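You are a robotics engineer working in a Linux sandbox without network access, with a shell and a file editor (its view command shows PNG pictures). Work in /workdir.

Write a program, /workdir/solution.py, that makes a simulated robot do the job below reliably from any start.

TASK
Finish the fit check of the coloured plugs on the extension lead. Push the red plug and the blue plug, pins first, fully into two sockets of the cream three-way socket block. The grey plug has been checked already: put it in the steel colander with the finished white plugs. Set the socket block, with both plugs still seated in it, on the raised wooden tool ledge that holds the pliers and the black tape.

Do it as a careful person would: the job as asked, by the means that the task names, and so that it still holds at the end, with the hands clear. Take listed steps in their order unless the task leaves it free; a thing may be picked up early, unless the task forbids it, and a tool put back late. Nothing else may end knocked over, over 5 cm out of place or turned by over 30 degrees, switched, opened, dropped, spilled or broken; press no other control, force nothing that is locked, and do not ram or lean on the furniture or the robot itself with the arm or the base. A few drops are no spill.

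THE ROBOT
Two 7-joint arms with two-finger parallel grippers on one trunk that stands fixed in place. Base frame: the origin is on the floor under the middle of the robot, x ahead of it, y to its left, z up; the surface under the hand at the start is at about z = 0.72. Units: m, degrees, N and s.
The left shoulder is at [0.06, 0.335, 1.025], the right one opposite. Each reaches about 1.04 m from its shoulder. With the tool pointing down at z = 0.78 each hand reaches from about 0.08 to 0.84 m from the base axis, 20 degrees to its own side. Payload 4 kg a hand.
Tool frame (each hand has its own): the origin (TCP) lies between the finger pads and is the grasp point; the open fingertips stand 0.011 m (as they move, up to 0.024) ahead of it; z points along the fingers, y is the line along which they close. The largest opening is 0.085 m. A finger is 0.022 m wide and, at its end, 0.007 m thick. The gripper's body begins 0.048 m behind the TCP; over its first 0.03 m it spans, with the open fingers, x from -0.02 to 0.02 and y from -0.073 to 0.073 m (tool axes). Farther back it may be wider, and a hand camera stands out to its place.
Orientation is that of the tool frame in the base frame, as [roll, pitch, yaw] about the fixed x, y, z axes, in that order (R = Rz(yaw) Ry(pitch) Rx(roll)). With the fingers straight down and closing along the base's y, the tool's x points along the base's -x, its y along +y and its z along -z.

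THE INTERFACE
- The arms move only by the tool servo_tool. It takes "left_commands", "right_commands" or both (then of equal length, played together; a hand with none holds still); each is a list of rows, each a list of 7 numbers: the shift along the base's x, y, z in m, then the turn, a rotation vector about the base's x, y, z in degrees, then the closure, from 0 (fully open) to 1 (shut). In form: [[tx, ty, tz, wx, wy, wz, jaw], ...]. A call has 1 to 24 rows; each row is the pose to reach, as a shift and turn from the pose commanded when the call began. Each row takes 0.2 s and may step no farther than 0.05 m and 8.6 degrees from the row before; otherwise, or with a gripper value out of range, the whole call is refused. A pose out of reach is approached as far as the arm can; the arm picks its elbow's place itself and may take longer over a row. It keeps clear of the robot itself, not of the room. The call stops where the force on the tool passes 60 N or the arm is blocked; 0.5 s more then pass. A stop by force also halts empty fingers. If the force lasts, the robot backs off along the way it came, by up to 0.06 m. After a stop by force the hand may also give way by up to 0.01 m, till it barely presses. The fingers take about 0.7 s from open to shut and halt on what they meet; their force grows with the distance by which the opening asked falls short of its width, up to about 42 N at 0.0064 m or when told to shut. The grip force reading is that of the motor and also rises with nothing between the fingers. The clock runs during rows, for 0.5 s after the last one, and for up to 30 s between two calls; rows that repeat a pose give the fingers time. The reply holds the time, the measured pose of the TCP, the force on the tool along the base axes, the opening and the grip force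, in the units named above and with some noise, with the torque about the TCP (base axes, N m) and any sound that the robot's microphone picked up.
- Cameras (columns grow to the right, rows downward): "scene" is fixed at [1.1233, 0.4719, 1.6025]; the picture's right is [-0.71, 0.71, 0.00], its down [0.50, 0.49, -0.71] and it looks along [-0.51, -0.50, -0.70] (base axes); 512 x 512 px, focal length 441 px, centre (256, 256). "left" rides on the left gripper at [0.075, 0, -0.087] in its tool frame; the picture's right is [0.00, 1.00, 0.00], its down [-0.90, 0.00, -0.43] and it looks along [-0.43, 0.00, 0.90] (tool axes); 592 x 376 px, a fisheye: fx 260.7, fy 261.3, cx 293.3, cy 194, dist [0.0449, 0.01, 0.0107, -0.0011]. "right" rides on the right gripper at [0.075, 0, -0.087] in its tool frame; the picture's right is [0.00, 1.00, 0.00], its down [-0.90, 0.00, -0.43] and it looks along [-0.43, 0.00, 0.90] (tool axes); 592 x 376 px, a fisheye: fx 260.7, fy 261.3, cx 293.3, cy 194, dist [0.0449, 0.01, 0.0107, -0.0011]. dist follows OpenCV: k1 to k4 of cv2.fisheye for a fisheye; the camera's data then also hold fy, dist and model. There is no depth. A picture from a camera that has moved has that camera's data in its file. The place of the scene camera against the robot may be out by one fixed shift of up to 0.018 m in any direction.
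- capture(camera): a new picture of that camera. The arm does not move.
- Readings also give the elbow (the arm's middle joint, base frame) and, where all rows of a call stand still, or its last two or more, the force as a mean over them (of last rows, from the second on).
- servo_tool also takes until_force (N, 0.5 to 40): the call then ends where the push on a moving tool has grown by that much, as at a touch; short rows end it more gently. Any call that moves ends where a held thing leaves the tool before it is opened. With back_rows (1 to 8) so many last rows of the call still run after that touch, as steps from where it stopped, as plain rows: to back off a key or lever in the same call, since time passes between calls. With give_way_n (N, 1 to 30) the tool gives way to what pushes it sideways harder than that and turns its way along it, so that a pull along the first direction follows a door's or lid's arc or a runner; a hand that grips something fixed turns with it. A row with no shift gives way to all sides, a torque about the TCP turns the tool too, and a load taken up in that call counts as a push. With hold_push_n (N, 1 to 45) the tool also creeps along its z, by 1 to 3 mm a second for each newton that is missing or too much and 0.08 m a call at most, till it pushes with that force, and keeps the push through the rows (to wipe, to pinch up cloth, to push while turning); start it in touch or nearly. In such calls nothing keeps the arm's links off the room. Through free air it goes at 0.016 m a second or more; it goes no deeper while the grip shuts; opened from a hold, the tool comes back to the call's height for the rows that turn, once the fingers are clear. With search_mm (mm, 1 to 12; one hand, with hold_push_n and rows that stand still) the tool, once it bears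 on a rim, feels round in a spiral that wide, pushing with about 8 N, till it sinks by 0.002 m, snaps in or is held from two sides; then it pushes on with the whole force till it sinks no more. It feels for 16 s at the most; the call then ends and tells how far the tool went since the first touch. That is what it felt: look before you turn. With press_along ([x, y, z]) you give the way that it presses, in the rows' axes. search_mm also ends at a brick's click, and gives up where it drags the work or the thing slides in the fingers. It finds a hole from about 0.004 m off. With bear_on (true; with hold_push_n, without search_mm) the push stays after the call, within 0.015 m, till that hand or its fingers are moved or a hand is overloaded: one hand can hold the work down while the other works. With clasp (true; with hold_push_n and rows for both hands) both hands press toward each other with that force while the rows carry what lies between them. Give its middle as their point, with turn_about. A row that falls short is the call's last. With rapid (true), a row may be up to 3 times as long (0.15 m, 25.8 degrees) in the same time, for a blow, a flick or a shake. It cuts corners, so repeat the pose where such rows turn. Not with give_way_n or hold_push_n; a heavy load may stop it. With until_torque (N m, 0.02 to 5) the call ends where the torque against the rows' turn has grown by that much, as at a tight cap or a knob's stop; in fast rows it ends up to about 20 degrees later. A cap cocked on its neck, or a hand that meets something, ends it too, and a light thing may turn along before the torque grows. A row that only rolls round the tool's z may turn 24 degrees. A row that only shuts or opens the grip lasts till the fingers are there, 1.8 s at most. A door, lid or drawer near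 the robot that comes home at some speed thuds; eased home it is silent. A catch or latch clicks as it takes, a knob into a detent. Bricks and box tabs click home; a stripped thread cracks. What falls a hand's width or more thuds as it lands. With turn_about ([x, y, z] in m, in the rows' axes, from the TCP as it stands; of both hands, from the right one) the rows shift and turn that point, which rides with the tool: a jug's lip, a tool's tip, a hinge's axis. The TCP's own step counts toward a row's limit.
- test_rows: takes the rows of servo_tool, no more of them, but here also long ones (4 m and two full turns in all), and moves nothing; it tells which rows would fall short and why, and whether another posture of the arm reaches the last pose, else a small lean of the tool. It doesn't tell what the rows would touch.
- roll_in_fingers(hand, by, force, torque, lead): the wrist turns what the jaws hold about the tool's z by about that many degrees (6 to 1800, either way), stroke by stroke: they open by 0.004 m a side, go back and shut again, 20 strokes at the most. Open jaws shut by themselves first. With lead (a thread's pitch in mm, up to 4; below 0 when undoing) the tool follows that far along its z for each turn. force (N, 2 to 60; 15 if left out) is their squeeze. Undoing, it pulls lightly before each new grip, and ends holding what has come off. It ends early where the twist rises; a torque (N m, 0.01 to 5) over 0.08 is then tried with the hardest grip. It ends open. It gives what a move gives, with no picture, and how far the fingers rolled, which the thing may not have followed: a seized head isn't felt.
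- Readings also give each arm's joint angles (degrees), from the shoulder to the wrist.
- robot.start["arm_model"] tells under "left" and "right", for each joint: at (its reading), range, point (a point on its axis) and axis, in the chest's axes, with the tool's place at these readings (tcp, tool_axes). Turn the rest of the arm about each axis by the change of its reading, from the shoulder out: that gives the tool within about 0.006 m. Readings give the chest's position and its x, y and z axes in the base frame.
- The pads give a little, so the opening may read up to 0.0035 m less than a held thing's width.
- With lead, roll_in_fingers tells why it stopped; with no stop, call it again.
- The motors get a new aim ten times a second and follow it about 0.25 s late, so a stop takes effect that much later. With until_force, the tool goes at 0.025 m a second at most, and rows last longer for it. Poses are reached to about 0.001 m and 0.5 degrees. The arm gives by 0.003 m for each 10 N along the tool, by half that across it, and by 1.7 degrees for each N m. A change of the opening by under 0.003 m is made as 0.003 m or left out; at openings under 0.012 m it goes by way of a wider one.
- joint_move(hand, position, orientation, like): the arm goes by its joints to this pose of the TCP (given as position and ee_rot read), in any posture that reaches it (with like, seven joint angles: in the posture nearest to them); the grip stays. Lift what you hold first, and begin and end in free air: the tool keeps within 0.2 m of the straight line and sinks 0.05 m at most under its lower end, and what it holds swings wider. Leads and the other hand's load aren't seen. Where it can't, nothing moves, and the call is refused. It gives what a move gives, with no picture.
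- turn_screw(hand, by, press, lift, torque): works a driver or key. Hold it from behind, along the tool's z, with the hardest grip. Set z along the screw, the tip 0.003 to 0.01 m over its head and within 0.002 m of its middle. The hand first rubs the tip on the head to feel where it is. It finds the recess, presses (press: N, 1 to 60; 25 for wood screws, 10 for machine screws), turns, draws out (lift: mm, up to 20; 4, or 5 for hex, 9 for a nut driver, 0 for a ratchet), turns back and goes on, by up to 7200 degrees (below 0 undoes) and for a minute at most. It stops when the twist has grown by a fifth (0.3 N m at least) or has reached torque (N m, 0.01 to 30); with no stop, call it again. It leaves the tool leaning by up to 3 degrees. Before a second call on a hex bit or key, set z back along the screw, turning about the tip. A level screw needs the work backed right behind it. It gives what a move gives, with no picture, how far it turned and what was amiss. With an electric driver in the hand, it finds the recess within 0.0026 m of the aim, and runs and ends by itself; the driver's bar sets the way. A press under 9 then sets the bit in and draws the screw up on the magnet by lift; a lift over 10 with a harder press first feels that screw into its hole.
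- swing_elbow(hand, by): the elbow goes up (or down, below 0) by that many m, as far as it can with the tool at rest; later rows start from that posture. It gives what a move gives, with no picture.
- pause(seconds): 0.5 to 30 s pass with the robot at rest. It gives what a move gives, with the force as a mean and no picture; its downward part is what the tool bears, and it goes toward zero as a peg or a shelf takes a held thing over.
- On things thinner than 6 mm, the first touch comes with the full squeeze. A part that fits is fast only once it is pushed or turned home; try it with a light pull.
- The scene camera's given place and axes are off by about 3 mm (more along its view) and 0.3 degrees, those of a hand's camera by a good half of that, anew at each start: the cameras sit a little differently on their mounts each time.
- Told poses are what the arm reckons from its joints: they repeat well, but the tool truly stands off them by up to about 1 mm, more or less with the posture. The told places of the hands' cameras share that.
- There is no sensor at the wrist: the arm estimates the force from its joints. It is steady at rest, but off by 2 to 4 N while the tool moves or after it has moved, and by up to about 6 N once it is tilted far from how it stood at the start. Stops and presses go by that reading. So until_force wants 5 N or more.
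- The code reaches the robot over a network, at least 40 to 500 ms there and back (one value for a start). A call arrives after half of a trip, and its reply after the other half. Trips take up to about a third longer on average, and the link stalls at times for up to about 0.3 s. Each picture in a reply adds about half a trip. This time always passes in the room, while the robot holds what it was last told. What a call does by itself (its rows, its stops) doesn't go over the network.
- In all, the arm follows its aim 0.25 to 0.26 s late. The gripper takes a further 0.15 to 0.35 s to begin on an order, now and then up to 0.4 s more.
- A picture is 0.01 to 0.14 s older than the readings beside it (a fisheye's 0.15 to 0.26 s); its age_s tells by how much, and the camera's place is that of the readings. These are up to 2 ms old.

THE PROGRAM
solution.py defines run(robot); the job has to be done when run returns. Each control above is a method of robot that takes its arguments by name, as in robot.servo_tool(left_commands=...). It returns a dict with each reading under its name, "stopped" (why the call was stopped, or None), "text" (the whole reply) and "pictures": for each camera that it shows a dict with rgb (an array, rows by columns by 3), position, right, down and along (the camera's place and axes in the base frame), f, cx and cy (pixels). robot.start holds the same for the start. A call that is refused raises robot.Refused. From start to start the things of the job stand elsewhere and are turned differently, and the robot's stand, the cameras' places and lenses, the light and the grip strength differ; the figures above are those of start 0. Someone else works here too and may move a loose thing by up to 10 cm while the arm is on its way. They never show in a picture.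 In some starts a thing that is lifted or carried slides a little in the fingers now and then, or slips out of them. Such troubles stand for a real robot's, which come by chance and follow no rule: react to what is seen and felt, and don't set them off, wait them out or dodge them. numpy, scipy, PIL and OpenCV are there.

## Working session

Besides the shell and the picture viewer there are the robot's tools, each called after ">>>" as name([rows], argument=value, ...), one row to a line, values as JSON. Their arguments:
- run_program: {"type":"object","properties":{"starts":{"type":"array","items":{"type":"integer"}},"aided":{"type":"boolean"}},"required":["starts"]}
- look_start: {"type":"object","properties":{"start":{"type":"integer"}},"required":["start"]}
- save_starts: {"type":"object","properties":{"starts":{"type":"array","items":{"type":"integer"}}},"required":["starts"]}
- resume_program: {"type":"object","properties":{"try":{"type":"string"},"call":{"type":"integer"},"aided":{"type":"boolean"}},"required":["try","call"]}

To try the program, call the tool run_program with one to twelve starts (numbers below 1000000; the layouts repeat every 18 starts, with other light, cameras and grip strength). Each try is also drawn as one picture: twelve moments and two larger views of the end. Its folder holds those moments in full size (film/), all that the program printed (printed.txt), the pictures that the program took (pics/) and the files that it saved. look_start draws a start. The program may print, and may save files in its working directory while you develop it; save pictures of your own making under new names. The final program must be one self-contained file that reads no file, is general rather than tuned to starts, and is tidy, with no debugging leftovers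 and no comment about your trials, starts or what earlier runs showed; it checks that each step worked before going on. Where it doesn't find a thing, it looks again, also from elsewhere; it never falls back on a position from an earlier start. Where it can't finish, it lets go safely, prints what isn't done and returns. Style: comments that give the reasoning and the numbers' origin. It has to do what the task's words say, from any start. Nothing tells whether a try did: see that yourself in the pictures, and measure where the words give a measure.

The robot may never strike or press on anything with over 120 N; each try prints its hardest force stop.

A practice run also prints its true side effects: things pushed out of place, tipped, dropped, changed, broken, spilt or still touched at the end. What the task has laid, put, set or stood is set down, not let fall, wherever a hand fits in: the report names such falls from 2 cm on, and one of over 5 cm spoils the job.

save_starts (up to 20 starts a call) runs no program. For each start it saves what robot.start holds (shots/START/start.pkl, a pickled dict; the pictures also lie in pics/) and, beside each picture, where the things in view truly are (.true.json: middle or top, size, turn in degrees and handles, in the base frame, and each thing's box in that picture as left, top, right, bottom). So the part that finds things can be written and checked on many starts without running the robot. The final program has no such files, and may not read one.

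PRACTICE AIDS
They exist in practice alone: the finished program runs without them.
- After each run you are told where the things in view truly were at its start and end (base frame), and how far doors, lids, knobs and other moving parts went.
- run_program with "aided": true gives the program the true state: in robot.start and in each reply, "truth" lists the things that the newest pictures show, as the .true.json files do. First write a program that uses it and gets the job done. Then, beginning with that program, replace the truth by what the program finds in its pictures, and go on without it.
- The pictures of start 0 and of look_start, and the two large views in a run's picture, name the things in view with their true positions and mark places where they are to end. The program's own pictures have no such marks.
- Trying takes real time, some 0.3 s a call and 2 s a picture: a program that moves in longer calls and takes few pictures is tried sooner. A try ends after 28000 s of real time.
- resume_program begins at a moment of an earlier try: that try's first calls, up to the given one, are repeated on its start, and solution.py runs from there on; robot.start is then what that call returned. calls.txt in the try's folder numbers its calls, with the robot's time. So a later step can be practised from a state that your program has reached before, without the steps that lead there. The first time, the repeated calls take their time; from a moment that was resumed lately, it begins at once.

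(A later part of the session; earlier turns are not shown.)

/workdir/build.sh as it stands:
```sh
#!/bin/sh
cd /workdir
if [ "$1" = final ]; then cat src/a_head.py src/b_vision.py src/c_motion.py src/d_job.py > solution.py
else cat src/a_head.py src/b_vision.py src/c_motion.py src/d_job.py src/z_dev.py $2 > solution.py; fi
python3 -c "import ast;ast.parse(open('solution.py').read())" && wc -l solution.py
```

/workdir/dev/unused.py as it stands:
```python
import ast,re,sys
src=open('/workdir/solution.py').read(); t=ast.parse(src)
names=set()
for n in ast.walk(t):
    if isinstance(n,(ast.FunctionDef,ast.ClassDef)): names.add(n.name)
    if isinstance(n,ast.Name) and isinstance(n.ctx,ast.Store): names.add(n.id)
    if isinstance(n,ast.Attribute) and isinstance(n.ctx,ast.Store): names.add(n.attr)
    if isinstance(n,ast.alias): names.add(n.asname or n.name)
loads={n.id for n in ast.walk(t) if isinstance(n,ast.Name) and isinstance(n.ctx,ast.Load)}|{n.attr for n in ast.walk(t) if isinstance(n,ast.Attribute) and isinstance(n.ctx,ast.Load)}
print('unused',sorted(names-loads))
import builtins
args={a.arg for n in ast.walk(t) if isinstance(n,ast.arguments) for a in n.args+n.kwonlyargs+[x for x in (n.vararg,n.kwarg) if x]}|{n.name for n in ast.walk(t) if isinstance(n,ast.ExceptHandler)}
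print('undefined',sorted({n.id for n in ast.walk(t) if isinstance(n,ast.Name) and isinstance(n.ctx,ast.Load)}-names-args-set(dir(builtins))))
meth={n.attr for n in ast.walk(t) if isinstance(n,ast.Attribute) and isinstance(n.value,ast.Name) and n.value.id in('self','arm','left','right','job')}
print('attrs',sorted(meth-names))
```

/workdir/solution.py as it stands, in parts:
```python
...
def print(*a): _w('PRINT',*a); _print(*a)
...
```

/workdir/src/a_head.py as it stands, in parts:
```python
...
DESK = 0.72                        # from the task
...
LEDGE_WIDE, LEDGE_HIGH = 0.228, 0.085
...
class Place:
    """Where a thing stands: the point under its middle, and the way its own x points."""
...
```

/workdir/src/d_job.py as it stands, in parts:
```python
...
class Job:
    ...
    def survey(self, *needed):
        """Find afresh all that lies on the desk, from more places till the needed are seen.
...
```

```bash
cd /workdir && sed -n 330,640p src/d_job.py; cat dev/par.py dev/drop.py src/z_dev.py dev/sum.sh
```

```text
        while not self.caught(name):
            self.insert(name)
        self.finished.add(name)

    def hand_over(self, raised):
        """Pass the plug from the left hand, whose grip is `raised` so much, to the right."""
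        left, right, pins = self.left, self.right, TAKING[:, 2]
        left.move(at_height(left.point, MEETING[2]))
        left.move(MEETING - GIVING @ [PLUG_FRONT, 0, IN_LEFT + raised], GIVING)
        point = MEETING - IN_RIGHT * pins
        right.aim_fingers(PLUG_THICK + 0.021)
        right.move(point - 0.06 * pins, TAKING)
        right.move(point, step=0.015)
        if right.shut_on(PLUG_THICK):
            left.open(0.05)
            left.move(left.point - 0.06 * GIVING[:, 2])
            # Half upright first, so that the move by the joints does not swing the hand low.
            left.move(np.array([0.45, 0.12, DESK + 0.23]), attitude(160, -20))
            left.park()
        else:
            right.open(PLUG_THICK + 0.021)
            right.move(point - 0.06 * pins)
            raise Trouble("the right hand did not get hold of the plug")

    def over_socket(self, name, block, height, share=1.0):
        """The right hand's pose over a plug's socket, or that share of the way out to it."""
        return block.at(share * SOCKETS[name], 0, height), athwart(block)

    def enter_socket(self, name):
        """Try to lower the pins of the plug in the right hand into their holes."""
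        right, touching = self.right, BLOCK_HIGH + PIN_REACH
        self.close_in(right, "block", partial(self.over_socket, name, height=touching + 0.04))
        # Standing the pins on the block midway between two sockets tells how far they
        # stick out of the hand, and brings them into the plane of the holes.
        block = self.places["block"]
        point, axes = self.over_socket(name, block, touching, 0.5)
        right.move(point + 0.016 * UP, axes)
        touched = right.lower(point[2] - 0.016)
        top = right.height
        shift = pin_to_hole(right.look(), block, name, Place(right.point, right.azimuth))
        if touched and shift is not None:
            right.rise(0.003)
            right.move(right.point + shift, step=0.005)
            right.lower(top - PIN_LONG, step=0.002)
            if right.height > top - 0.004:      # on the holes' rims: feel round for them
                right.move(at_height(right.point, top + 0.002))
                right.play([(right.point, right.axes)] * 3, hold_push_n=10, search_mm=4)
            if right.height < top - 0.004:
                return True
        right.move(at_height(right.point, top + 0.04))
        return False

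    def insert(self, name):
        """Push the plug in the right hand into its socket, and let go."""
        right = self.right
        right.snapped = False
        if not any(self.enter_socket(name) for _ in range(4)):
            raise Trouble(f"the pins of the {name} plug do not enter the socket")
        right.lower(right.point[2] - PIN_LONG - 0.025, PUSH, step=0.002)
        self.seated.append(name)
        right.open(PLUG_THICK + 0.012)
        right.rise(0.045)

    def caught(self, name):
        """Whether a plug in the block is fast. If not, it ends in the right hand again."""
        right = self.right
        if right.snapped:
            return True
        # It may have slid in the fingers under the push, so it is pressed again from behind.
        view = self.close_in(right, "block", partial(self.over_socket, name, height=0.11))
        block = self.places["block"]
        if block.rated(standing_rating(view, name)) < 0.3:
            self.seated.remove(name)
            raise Trouble(f"the {name} plug is not in its socket")
        tail, axes = self.over_socket(name, block, SEATED_HIGH + fingertips(0))
        right.aim_fingers(0)
        right.move(tail + 0.022 * UP, axes)
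        right.shut()
        right.lower(tail[2] - 0.02, PUSH, step=0.002)
        proud = right.height - tail[2]
        flush = -0.004 < proud < 0.002      # the arm gives a little under the push
        right.move(tail + 0.022 * UP)
        if right.snapped or (flush and self.loose[name] == 2):
            return True

        # Still no snap: a light pull takes the block along, or else the plug comes out.
        right.open(PLUG_THICK + 0.016)
        right.lower(block.point[2] + BLOCK_HIGH + IN_RIGHT + max(proud, 0))
        if abs(right.shut() - PLUG_THICK) > 0.004:
            right.open(PLUG_THICK + 0.016)
            raise Trouble(f"the fingers find no {name} plug in its socket")
        before = right.look()
        right.rise(0.01)
        if came_along(before, right.look(), block, 0.01):
            right.lower(right.point[2] - 0.015)
            right.open(PLUG_THICK + 0.012)
            right.rise(0.045)
            return True
        right.load = PLUG_THICK
        self.seated.remove(name)
        right.rise(0.045)
        if not flush:
            raise Trouble(f"the {name} plug stood {proud:.3f} m proud of the block")
        self.loose[name] += 1
        if not self.seated:     # the block's ends may have been mistaken
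            block.angle = wrap(block.angle + 180)
        return False

    # ---- the colander

    def see_colander(self, lookouts):
        for point in lookouts:
            view = self.right.look_from(at_height(point, DESK + 0.24), attitude(0, LEAN))
            colander = find_colander(view)
            if colander:
                return colander.point
        raise Trouble("cannot see the colander")

    def hover_over_colander(self, middle, height):
        """Follow the colander till it is seen where expected; returns its middle and the view."""
        for _ in range(3):
            expected = middle
            self.right.move(at_height(expected - [0.02, 0, 0], height), attitude(0, LEAN))
            view = self.right.look()
            seen = find_colander(view)
            middle = seen.point if seen else self.see_colander([expected - [0.06, 0, 0]])
            if seen and apart(middle, expected) < 0.015:
                return middle, view
        raise Trouble("cannot get a steady look at the colander")

    def put_grey_away(self):
        middle = self.see_colander([(0.68, -0.2), (0.72, -0.38), (0.66, -0.05)])
        try:
            self.survey("grey")
        except Trouble:     # it may have slipped out of the fingers over the colander
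            middle, view = self.hover_over_colander(middle, CLEAR + 0.02)
            if not grey_inside(view, middle):
                raise
            print("the grey plug fell into the colander instead of being set down")
        else:
            self.carry_grey(middle)
        self.finished.add("grey")

    def carry_grey(self, middle):
        """Lower the grey plug into the colander till the white plugs bear it."""
        def leaning(plug):      # gripped with the lean that it is set down with, it lands level
            return [attitude(half_turns(plug.angle, 0), LEAN)]

        right = self.right
        self.bring_in_reach(right, "grey", leaning)
        self.pick(right, "grey", leaning)
        right.move(at_height(right.point, CLEAR))
        self.hover_over_colander(middle, CLEAR + 0.01)
        right.move(at_height(right.point, DESK + COLANDER_HIGH))
        self.set_down(right, DESK - 0.003)
        spot = right.point
        right.move(at_height(spot, CLEAR + 0.02))
        seen = find_colander(right.look())
        if seen and apart(seen.point, spot) > COLANDER_RADIUS - 0.03:
            raise Trouble("the colander was no longer under the grey plug")

    # ---- the ledge

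    def ledge_views(self):
        """Find the ledge, which stays put, and look down on its front part from place to place."""
        def look_from(point):
            return self.left.look_from(at_height(point, LOOKOUT_HEIGHT), attitude(180))

        self.right.park()
        for point in ((0.5, 0.25), (0.58, 0.35), (0.5, 0.15), (0.42, 0.3)):
            self.ledge = self.ledge or find_ledge(look_from(point))
        if self.ledge is None:
            raise Trouble("cannot see the ledge")
        for along, across in ((0.11, 0.0), (0.14, -0.06), (0.09, 0.04)):
            yield look_from(self.ledge.at(along, across))

    def stands_well(self, view, block):
        """Whether the block is upright and wholly on the ledge, with both plugs in it."""
        along, across = self.ledge.local(block.at(*BLOCK_OUTLINE.T))
        return (not block.on_edge
                and along.min() > 0.01 and np.abs(across).max() < LEDGE_WIDE / 2 - 0.01
                and all(block.rated(standing_rating(view, name)) > 0.3 for name in SOCKETS))

    def shelve_block(self):
        """Carry the block to the ledge till it is seen standing there with both plugs."""
        def grips(block):
            """Either way round, whichever keeps the wrist in range; leaning if need be."""
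            azimuth = wrap(block.angle, 225)
            return [attitude(azimuth + 180 * (azimuth < 170), lean) for lean in (0, LEAN, -LEAN)]

        left = self.left
        for carried in range(4):
            for view in self.ledge_views():
                block = self.find(view, "block", Grid.around(self.ledge.at(0.1), LEDGE_WIDE / 2))
                if block and self.stands_well(view, block):
                    left.park()
                    return
                if not block:
                    self.lane = free_lane(view, self.ledge) or self.lane
                if block or (self.lane and not carried):
                    break
            if self.lane is None:
                raise Trouble("cannot see a free place on the ledge")
            if block:
                self.places = {"block": block}
            else:
                self.survey("block")
                self.bring_in_reach(left, "block", grips)
            self.pick(left, "block", grips)
            self.carry_block(self.lane)
        raise Trouble("the socket block does not stand well on the ledge")

    def carry_block(self, lane):
        """The block lands with its lead end still over the ledge's near side, so that the
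        lead hangs clear of it, and is then slid to the middle with the lead trailing."""
        left = self.left
        axes = turned((lane.angle - 90 - self.places["block"].angle) * UP) @ left.axes

        def over(across, height):
            return tcp_for(lane.at(0, across, TIP_GAP + height), axes, BLOCK_WIDE)

        # It is top-heavy with its plugs, so it is carried low till it is beside the ledge.
        beside = over(-LEDGE_WIDE / 2 - BLOCK_LONG, 0.025)
        left.rise(0.025)
        left.move(at_height(beside, left.point[2]), axes, step=0.03)
        left.move(beside)
        left.move(over(-LEDGE_WIDE / 2 + 0.033, 0.025))
        if not left.lower(over(0, -0.012)[2]):
            self.ledge = None
            raise Trouble("the ledge is not where it was seen")
        left.move(at_height(over(-0.01, 0), left.point[2] + 0.0005), step=0.012)
        self.set_down(left, lane.point[2] - 0.012)
        left.rise(HOVER)

    # ---- after a mishap

    def cramped(self, block):
        """Whether the gripper's body would meet the ledge in the usual grip on the block."""
        if self.ledge is None or block.point[2] > DESK:
            return False
        corners = block.at(*lattice([-0.025, 0.025], [-0.073, 0.073]))
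        return self.ledge.local(corners)[1].max() > -LEDGE_WIDE / 2

    def retrieve(self, arm, block):
        """Take a fallen block by the plug farther from the ledge, and stand it in the open."""
        if block.on_edge:       # 75 degrees of the way up, it drops onto its base by itself
            along, height, lean = BLOCK_HIGH / 2 + 0.02, 0.014, 75
        else:
            along, height, lean = 0.0, BLOCK_HIGH + 0.009, 0
            block = replace(block, angle=half_turns(block.angle + 90, -90))
        tips = min(block.at(along, list(SOCKETS.values()), height), key=lambda point: point[1])
        axes, opening = attitude(block.angle), PLUG_THICK + 0.018
        point = tcp_for(tips, axes, PLUG_THICK)
        arm.aim_fingers(opening)
        arm.move(at_height(arm.point, block.point[2] + LEDGE_HIGH + 0.04))
        arm.move(at_height(point, arm.point[2]), axes)
        if not arm.grip(point, axes, PLUG_THICK, opening):
            raise Trouble("the fingers find no plug to take the fallen socket block by")
        spot = self.free_spot(MEETING, BLOCK_LONG)
        azimuth = bearing(spot - arm.shoulder) / 2      # the forearm keeps off ledge and trunk
        arm.rise(0.03)
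        arm.move(at_height(spot, arm.point[2]), attitude(azimuth), step=0.03)
        arm.move(axes=attitude(azimuth, lean))
        self.put_on_desk(arm, spot)
        arm.move(axes=attitude(azimuth))

    def let_go(self, arm):
        """Open fingers that are shut on what stays where it is, such as the lead."""
        if arm.jaw == 1 and not arm.load:
            arm.open(arm.width + 0.012)

    def unload(self, arm):
        if arm.load:
            self.other(arm).park()
            arm.move(at_height(arm.point, max(arm.point[2], CLEAR - 0.02)))
            self.put_on_desk(arm, self.free_spot(arm.point, 0.06))

    def recover(self):
        """Set down whatever is still held, and bring both hands up and out of the way."""
        for action in (self.let_go, self.unload, Arm.park):
            for arm in (self.right, self.left):
                try:
                    action(arm)
                except Trouble as trouble:
                    print(f"clearing the {arm.side} hand: {trouble}")

    def attempt(self, words, step):
        """Try a step, from where things then stand, till it works; False if it never does."""
        for _ in range(ATTEMPTS):
            try:
                step()
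                return True
            except Trouble as trouble:
                print(f"trying to {words}: {trouble}")
                self.recover()
        return False


def run(robot):
    job = Job(robot)
    steps = [("seat the red and blue plugs", job.seat_plugs),
             ("put the grey plug in the colander", job.put_grey_away),
             ("set the socket block on the ledge", job.shelve_block)]
    for i, (words, step) in enumerate(steps):
        if not job.attempt(words, step):
            print("not done: " + "; ".join(words for words, _ in steps[i:]))
            return
    print("all done")
SEED,N,RANGE,NEAR=2,10,(-0.045,0.005),1

def run(robot):
    # opens the fingers at chosen points of the carry, lets the job recover, and logs how the block lay
    import random
    job=Job(_Spy(robot)); job.seated=['red','blue']; job.finished={'red','blue','grey'}; job.lead_known=True
    rnd=random.Random(SEED); todo=[N]
    orig=Job.carry_block
    def state():
        return [(x['centre'],x['yaw'],x.get('tilt')) for x in job.left.robot.capture(camera='scene')['truth'] if 'three' in x['name']]
    def carry(self,lane):
        if not todo[0]: return orig(self,lane)
        todo[0]-=1; left=self.left
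        axes = turned((lane.angle - 90 - self.places["block"].angle) * UP) @ left.axes
        over=lambda a,h: tcp_for(lane.at(0,a,TIP_GAP+h),axes,BLOCK_WIDE)
        beside = over(-LEDGE_WIDE / 2 - BLOCK_LONG, 0.025); end=over(-LEDGE_WIDE / 2 + 0.033, 0.025)
        left.rise(0.025); left.move(at_height(beside, left.point[2]), axes, step=0.03)
        off=rnd.uniform(*RANGE)
        if NEAR and todo[0]%2:
            off=-rnd.uniform(0.05,0.065); left.move(axes=turned(rnd.choice([-1,1])*rnd.uniform(45,90)*UP)@axes)
            left.move(at_height(over(-LEDGE_WIDE/2+off,0),left.point[2]))
        else:
            left.move(beside); left.move(over(-LEDGE_WIDE/2+off,0.025))
        left.open(0.041); left.rise(0.05)
        print('DROP',round(off,3),state())
        raise Trouble('dropped')
    Job.carry_block=carry
    try:
        job.left.open(0.055); job.recover(); bad=0
        while bad<2:
            n=todo[0]
            try: job.shelve_block(); print('DONE',state()); break
            except Trouble as t:
                if str(t)!='dropped': print(t,state())
            bad=bad+1 if n==todo[0] else 0
            job.recover()
    except Exception: _w(_tb.format_exc()); raise
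    finally:
        _pk.dump(_P,open('log.pkl','wb')); open('log.txt','w').write('\n'.join(_L)+'\n')


# ---- development hooks
import pickle as _pk, inspect as _ins, time as _tm, traceback as _tb
_run=run; _L=[]; _P=[]; _T={}
def _w(*a): _L.append(' '.join(str(x) for x in a))
def _who(n=2): return '<'.join([f.function for f in _ins.stack()[n:] if f.function not in ('run','call','<genexpr>','<listcomp>','<lambda>','play','move','wrapped','look','<module>','_run_code','_run_module_as_main')][:3])
class _Spy:
    def __init__(s,r): s.r=r; s.start=r.start; s.Refused=r.Refused; s.n=0; s.note(r.start)
    def note(s,o):
        for t in o.get('truth') or []:
            old=_T.get(t['name']); _T[t['name']]=t
            if old and 'centre' in t and t['name'].split()[0] in('red','blue','grey','three-way','steel','green') and (np.abs(np.subtract(old['centre'],t['centre'])).max()>0.0015 or abs(old.get('tilt',0)-t.get('tilt',0))>1):
                _w('      T',t['name'][:9],t['centre'],t.get('yaw'),t.get('tilt'))
    def __getattr__(s,name):
        def call(**kw):
            o=getattr(s.r,name)(**kw); s.n+=1; who=_who()
            side=kw.get('camera') or kw.get('hand') or ('left' if 'left_commands' in kw else 'right')
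            if name=='capture':
                _w(s.n,'PIC',len(_P),side,who); side=='scene' or _P.append(dict(tag=who,cam=side,pic=o['pictures'][side],truth=o.get('truth') or [],read={k:v for k,v in o.items() if k.startswith(('left_','right_'))})); s.note(o)
            else:
                ex=[l[:150].replace('; the commanded pose is now the measured one','') for l in o['text'].split('\n') if not l.startswith(('left_','right_','chest','t:','left joints','right joints'))]
                ex=['TOUCH' if 'as much as was asked' in l else l for l in ex]
                _w(s.n,o['t'],side[0].upper(),who,o[side+'_position'],'w',o[side+'_gripper_width'],'f',o[side+'_force'][2],[round(v) for v in o[side+'_joint angles']] if name=='joint_move' or [l for l in ex if l!='TOUCH'] else '',*ex)
            return o
        return call
def _fmt(r):
    if isinstance(r,Place): return f'Place({np.round(r.point[:2],4)} {r.angle:.1f} s{r.score:.2f})'
    if isinstance(r,np.ndarray): return str(np.round(r,4)) if r.size<6 else f'n{r.size} {r.min():.3f}..{r.max():.3f}'
    if isinstance(r,(float,np.floating,tuple)): return str(np.round(r,4))
    return str(r)
def _spy(f):
    def wrapped(*a,**k):
        r=f(*a,**k)
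        if _P and f.__name__.startswith(('find','lead_on','lead_m','pin')): _P[-1].setdefault('calls',[]).append((f.__name__,[(tuple(x.point),x.angle) if isinstance(x,Place) else x for x in a[1:] if not isinstance(x,Grid)].__repr__(),(r.point,r.angle,r.score) if isinstance(r,Place) else r))
        _w('      =',f.__name__,*[x for x in a if isinstance(x,(str,int))],_fmt(r))
        return r
    return wrapped
for _n in ('find_plug','find_block','find_toppled','lead_on_top','came_along','lead_mark','pin_to_hole','find_colander','find_ledge','free_lane'): globals()[_n]=_spy(globals()[_n])
for _n in ('free_spot','caught'): setattr(Job,_n,_spy(getattr(Job,_n)))
_print=print
def print(*a): _w('PRINT',*a); _print(*a)
def run(robot):
    try: _run(_Spy(robot))
    except Exception: _w(_tb.format_exc()); raise
    finally:
        _pk.dump(_P,open('log.pkl','wb')); open('log.txt','w').write('\n'.join(_L)+'\n')
#!/bin/sh
for r in /workdir/runs/$1_*; do echo "== $(basename $r): $(tail -1 $r/calls.txt | cut -d' ' -f1-3) snaps $(grep -c 'heard: snap' $r/log.txt) lifts $(grep -c 'shut<lift_lead' $r/log.txt)"; grep -E "PRINT|Error|heard: [^s]|left the tool|= came_along" $r/log.txt | cut -c1-170 | head -${2:-8}; done
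```

```bash
cd /workdir && ls runs | tail -30 && tail -30 runs/040*/log.txt | cut -c1-220; grep -n "find_toppled\|DROP\|free_lane" runs/033_start917152/log.txt | head -20
```

```text
030_start52210
030_start643257
030_start752811
030_start787163
030_start832490
030_start890802
030_start893045
030_start956050
031_start113051
031_start18539
031_start189723
031_start326623
031_start590178
031_start61448
031_start694905
031_start709836
031_start799888
031_start917152
031_start953871
031_start987608
032_start953871
033_start917152
034_start61448
035_start953871
036_start61448
037_start917152
038_start61448
039_start917152
040_start917152
041_start917152
1 326.7 L open [0.4871, 0.2175, 0.9741] w 0.0549 f -0.2 
2 327.6 R park<recover [0.4198, -0.4798, 1.0001] w 0.0851 f 0.7 [-23, 14, 0, 99, 0, 67, 23]
3 331.4 L park<recover [0.4504, 0.4198, 1.0003] w 0.0549 f 0.1 [-14, 15, -1, 97, 0, 67, 148]
4 333.3 L travel<look_from<look_from [0.5001, 0.2496, 0.9997] w 0.0549 f 0.1 
5 PIC 0 left look_from<look_from<ledge_views
      = find_ledge Place([0.3842 0.2347] -0.2 s0.73)
6 335.4 L travel<look_from<look_from [0.4935, 0.2344, 0.9993] w 0.0549 f 1.7 
7 PIC 1 left look_from<look_from<ledge_views
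      = find_block None
      = find_toppled Place([0.4505 0.1393] 172.0 s2.00)
8 PIC 2 scene state
PRINT cannot see a free place on the ledge [([0.451, 0.141, 0.823], 180.0, 90)]
9 339.4 L park<recover [0.4499, 0.4204, 1.0001] w 0.0549 f -1.4 [-16, 15, -3, 97, 1, 67, 147]
10 341.4 L travel<look_from<look_from [0.494, 0.2328, 1.0] w 0.0549 f 0.1 
11 PIC 2 left look_from<look_from<ledge_views
      = find_block None
      = find_toppled Place([0.4507 0.141 ] 173.1 s2.00)
12 PIC 3 scene state
PRINT cannot see a free place on the ledge [([0.451, 0.141, 0.823], 180.0, 90)]
13 346.0 L park<recover [0.4501, 0.4206, 1.0004] w 0.0549 f -0.2 [-16, 15, -3, 97, 1, 67, 148]
10:      = free_lane Place([0.4596 0.2338] 0.2 s0.85)
31:PRINT DROP -0.066 [([0.472, 0.025, 0.734], -35.0, 4)]
40:      = free_lane Place([0.4596 0.2338] 0.2 s0.85)
68:      = free_lane Place([0.4596 0.2338] 0.2 s0.85)
89:PRINT DROP -0.016 [([0.509, 0.081, 0.734], -72.0, 10)]
98:      = free_lane Place([0.4596 0.2338] 0.2 s0.85)
117:      = free_lane Place([0.4596 0.2338] 0.2 s0.85)
```

```bash
cd /workdir && cat > dev/par0.py <<'E'
SEED,N,RANGE,NEAR=2,0,(-0.045,0.005),1
_init=Job.__init__
def _i(s,r): _init(s,r); s.lane=Place(np.array([0.4596,0.2338,DESK+LEDGE_HIGH]),0.2)
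Job.__init__=_i
E
./build.sh dev "dev/par0.py dev/drop.py"
```

```text
1477 solution.py
```

>>> resume_program(try="033_start917152", call=173, aided=true)

```text
start 917152: the program crashed; ended at 349 s after 14 calls; force stops 0; side effects: spare is still touched; socket block was dropped, not set down; spare was dropped, not set down; picture: runs/042_start917152/film.png
truly, at the start (base frame, m): red plug middle [0.45, -0.025, 0.727], turned -90.0 degrees; three-way socket block middle [0.429, -0.209, 0.73], turned 34.0 degrees; blue plug middle [0.45, -0.125, 0.727], turned -90.0 degrees; grey plug middle [0.5, -0.35, 0.727], turned -90.0 degrees; steel colander middle [0.725, -0.244, 0.763], turned -117.0 degrees; tool ledge top [0.55, 0.225, 0.805], turned -90.0 degrees; pliers handle middle [0.547, 0.194, 0.81], turned to 0.0 degrees (shut 0.0, open 36.0); steel pliers middle [0.552, 0.182, 0.809], turned -90.0 degrees; insulating tape roll middle [0.614, 0.221, 0.814], turned -70.0 degrees; glass cup middle [0.666, 0.189, 0.839], turned -90.0 degrees; black screwdriver middle [0.566, 0.27, 0.814], turned 95.0 degrees; green plug middle [0.48, -0.5, 0.727], turned -90.0 degrees; extension cord middle [0.422, -0.007, 0.692]; white plug middle [0.697, -0.3, 0.737], turned 85.0 degrees; plug cover middle [0.633, 0.02, 0.731], turned 48.0 degrees; orange tester screwdriver middle [0.61, -0.534, 0.726], turned 0.0 degrees
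truly, at the end (base frame, m): red plug middle [0.427, 0.113, 0.824], turned -4.0 degrees; three-way socket block middle [0.451, 0.139, 0.823], turned -177.0 degrees; blue plug middle [0.434, 0.169, 0.824], turned 149.0 degrees; grey plug middle [0.709, -0.246, 0.741], turned -95.0 degrees; steel colander middle [0.725, -0.244, 0.763], turned -117.0 degrees; tool ledge top [0.55, 0.225, 0.805], turned -90.0 degrees; extension cord middle [0.425, 0.043, 0.705]; pliers handle middle [0.547, 0.193, 0.81], turned to -0.4 degrees (shut 0.0, open 36.0); steel pliers middle [0.552, 0.182, 0.809], turned -90.0 degrees; insulating tape roll middle [0.614, 0.221, 0.814], turned -70.0 degrees; black screwdriver middle [0.566, 0.27, 0.814], turned 95.0 degrees; stripped cord end middle [0.618, 0.032, 0.727], turned 51.0 degrees; plug cover middle [0.633, 0.02, 0.731], turned 51.0 degrees; glass cup middle [0.666, 0.189, 0.839], turned -90.0 degrees; lead plug middle [0.633, 0.02, 0.724], turned 51.0 degrees; brass pin middle [0.644, -0.001, 0.726], turned 51.0 degrees
truly, parts that move: pliers handle turns from 0 (shut) to 36 (open) degrees: 0 at the start, -0.4 to 0 on the way, -0.4 at the end; left box flap turns from 0 (shut) to 204 (open) degrees: 204 at the start, 204 to 204 on the way, 204 at the end
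Traceback (most recent call last):
  File "solution.py", line 1470, in run
    try: job.shelve_block(); print('DONE',state()); break
         ~~~~~~~~~~~~~~~~^^
  File "solution.py", line 1289, in shelve_block
    self.pick(left, "block", grips)
    ~~~~~~~~~^^^^^^^^^^^^^^^^^^^^^^
  File "solution.py", line 932, in pick
    self.uncover(arm, name, pose, opening)
    ~~~~~~~~~~~~^^^^^^^^^^^^^^^^^^^^^^^^^^
  File "solution.py", line 1014, in uncover
    view = self.close_in(arm, name, pose)
  File "solution.py", line 863, in close_in
    self.retrieve(arm, seen)
    ~~~~~~~~~~~~~^^^^^^^^^^^
  File "solution.py", line 1339, in retrieve
    spot = self.free_spot(MEETING, BLOCK_LONG)
  File "solution.py", line 1422, in wrapped
    r=f(*a,**k)
  File "solution.py", line 900, in free_spot
    room = self.mat_room.copy()
           ^^^^^^^^^^^^^^^^^^
AttributeError: 'NoneType' object has no attribute 'copy'
```

```bash
cd /workdir && cat >> dev/par0.py <<'E'
_sb=Job.shelve_block
def _s(s):
    if s.mat_room is None: s.survey()
    return _sb(s)
Job.shelve_block=_s
E
./build.sh dev "dev/par0.py dev/drop.py"
```

```text
1482 solution.py
```

>>> resume_program(try="033_start917152", call=173, aided=true)

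```text
start 917152: the program ran to its end; ended at 446 s after 53 calls; force stops 0; side effects: spare was dropped, not set down; picture: runs/043_start917152/film.png
truly, at the start (base frame, m): red plug middle [0.45, -0.025, 0.727], turned -90.0 degrees; three-way socket block middle [0.429, -0.209, 0.73], turned 34.0 degrees; blue plug middle [0.45, -0.125, 0.727], turned -90.0 degrees; grey plug middle [0.5, -0.35, 0.727], turned -90.0 degrees; steel colander middle [0.725, -0.244, 0.763], turned -117.0 degrees; tool ledge top [0.55, 0.225, 0.805], turned -90.0 degrees; pliers handle middle [0.547, 0.194, 0.81], turned to 0.0 degrees (shut 0.0, open 36.0); steel pliers middle [0.552, 0.182, 0.809], turned -90.0 degrees; insulating tape roll middle [0.614, 0.221, 0.814], turned -70.0 degrees; glass cup middle [0.666, 0.189, 0.839], turned -90.0 degrees; black screwdriver middle [0.566, 0.27, 0.814], turned 95.0 degrees; green plug middle [0.48, -0.5, 0.727], turned -90.0 degrees; extension cord middle [0.422, -0.007, 0.692]; white plug middle [0.697, -0.3, 0.737], turned 85.0 degrees; plug cover middle [0.633, 0.02, 0.731], turned 48.0 degrees; orange tester screwdriver middle [0.61, -0.534, 0.726], turned 0.0 degrees
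truly, at the end (base frame, m): red plug middle [0.46, 0.195, 0.836], turned 180.0 degrees; three-way socket block middle [0.46, 0.223, 0.815], turned 0.0 degrees; blue plug middle [0.46, 0.251, 0.836], turned 180.0 degrees; grey plug middle [0.709, -0.246, 0.741], turned -95.0 degrees; steel colander middle [0.725, -0.244, 0.763], turned -117.0 degrees; tool ledge top [0.55, 0.225, 0.805], turned -90.0 degrees; black screwdriver middle [0.566, 0.27, 0.814], turned 95.0 degrees; green plug middle [0.48, -0.5, 0.727], turned -90.0 degrees; pliers handle middle [0.547, 0.193, 0.81], turned to -0.4 degrees (shut 0.0, open 36.0); insulating tape roll middle [0.614, 0.221, 0.814], turned -70.0 degrees; steel pliers middle [0.552, 0.182, 0.809], turned -90.0 degrees; orange tester screwdriver middle [0.61, -0.534, 0.726], turned 0.0 degrees; glass cup middle [0.666, 0.189, 0.839], turned -90.0 degrees; white plug middle [0.697, -0.3, 0.737], turned 85.0 degrees; white plug middle [0.678, -0.259, 0.732], turned -151.0 degrees; white plug middle [0.672, -0.221, 0.74], turned 161.0 degrees
truly, parts that move: pliers handle turns from 0 (shut) to 36 (open) degrees: 0 at the start, -0.4 to 0 on the way, -0.4 at the end; left box flap turns from 0 (shut) to 204 (open) degrees: 204 at the start, 204 to 204 on the way, 204 at the end; right box flap turns from 0 (shut) to 212 (open) degrees: 212 at the start, 212 to 212 on the way, 212 at the end
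DONE [([0.46, 0.223, 0.815], 0.0, 0)]
```

```bash
cd /workdir && cp -r src src_v5 && ./build.sh final && python3 dev/unused.py; awk 'length>100' solution.py | head; grep -nE "truth|open\(['\"]|pickle|import os|_spy|TODO|debug" solution.py; python3 -m pyflakes solution.py 2>&1 | head; cp solution.py dev/final_v2.py; python3 -c "
import random
r=random.SystemRandom()
for b in range(3):
    out=[]
    for k in range(12):
        lay=(b*12+k)%18
        out.append(r.randrange(10000,55000)*18+lay)
    print(out)
"
```

```text
1388 solution.py
unused ['_', '__init__', 'run']
undefined []
attrs []
python3.13: No module named pyflakes
[916542, 389917, 341588, 902613, 956236, 478661, 615192, 440791, 437570, 699957, 935470, 604847]
[884640, 830893, 212702, 297627, 737332, 570023, 565236, 667441, 592184, 713883, 186322, 492053]
[858174, 828097, 599714, 959499, 288730, 392663, 478200, 313105, 598352, 555657, 831418, 602927]
```

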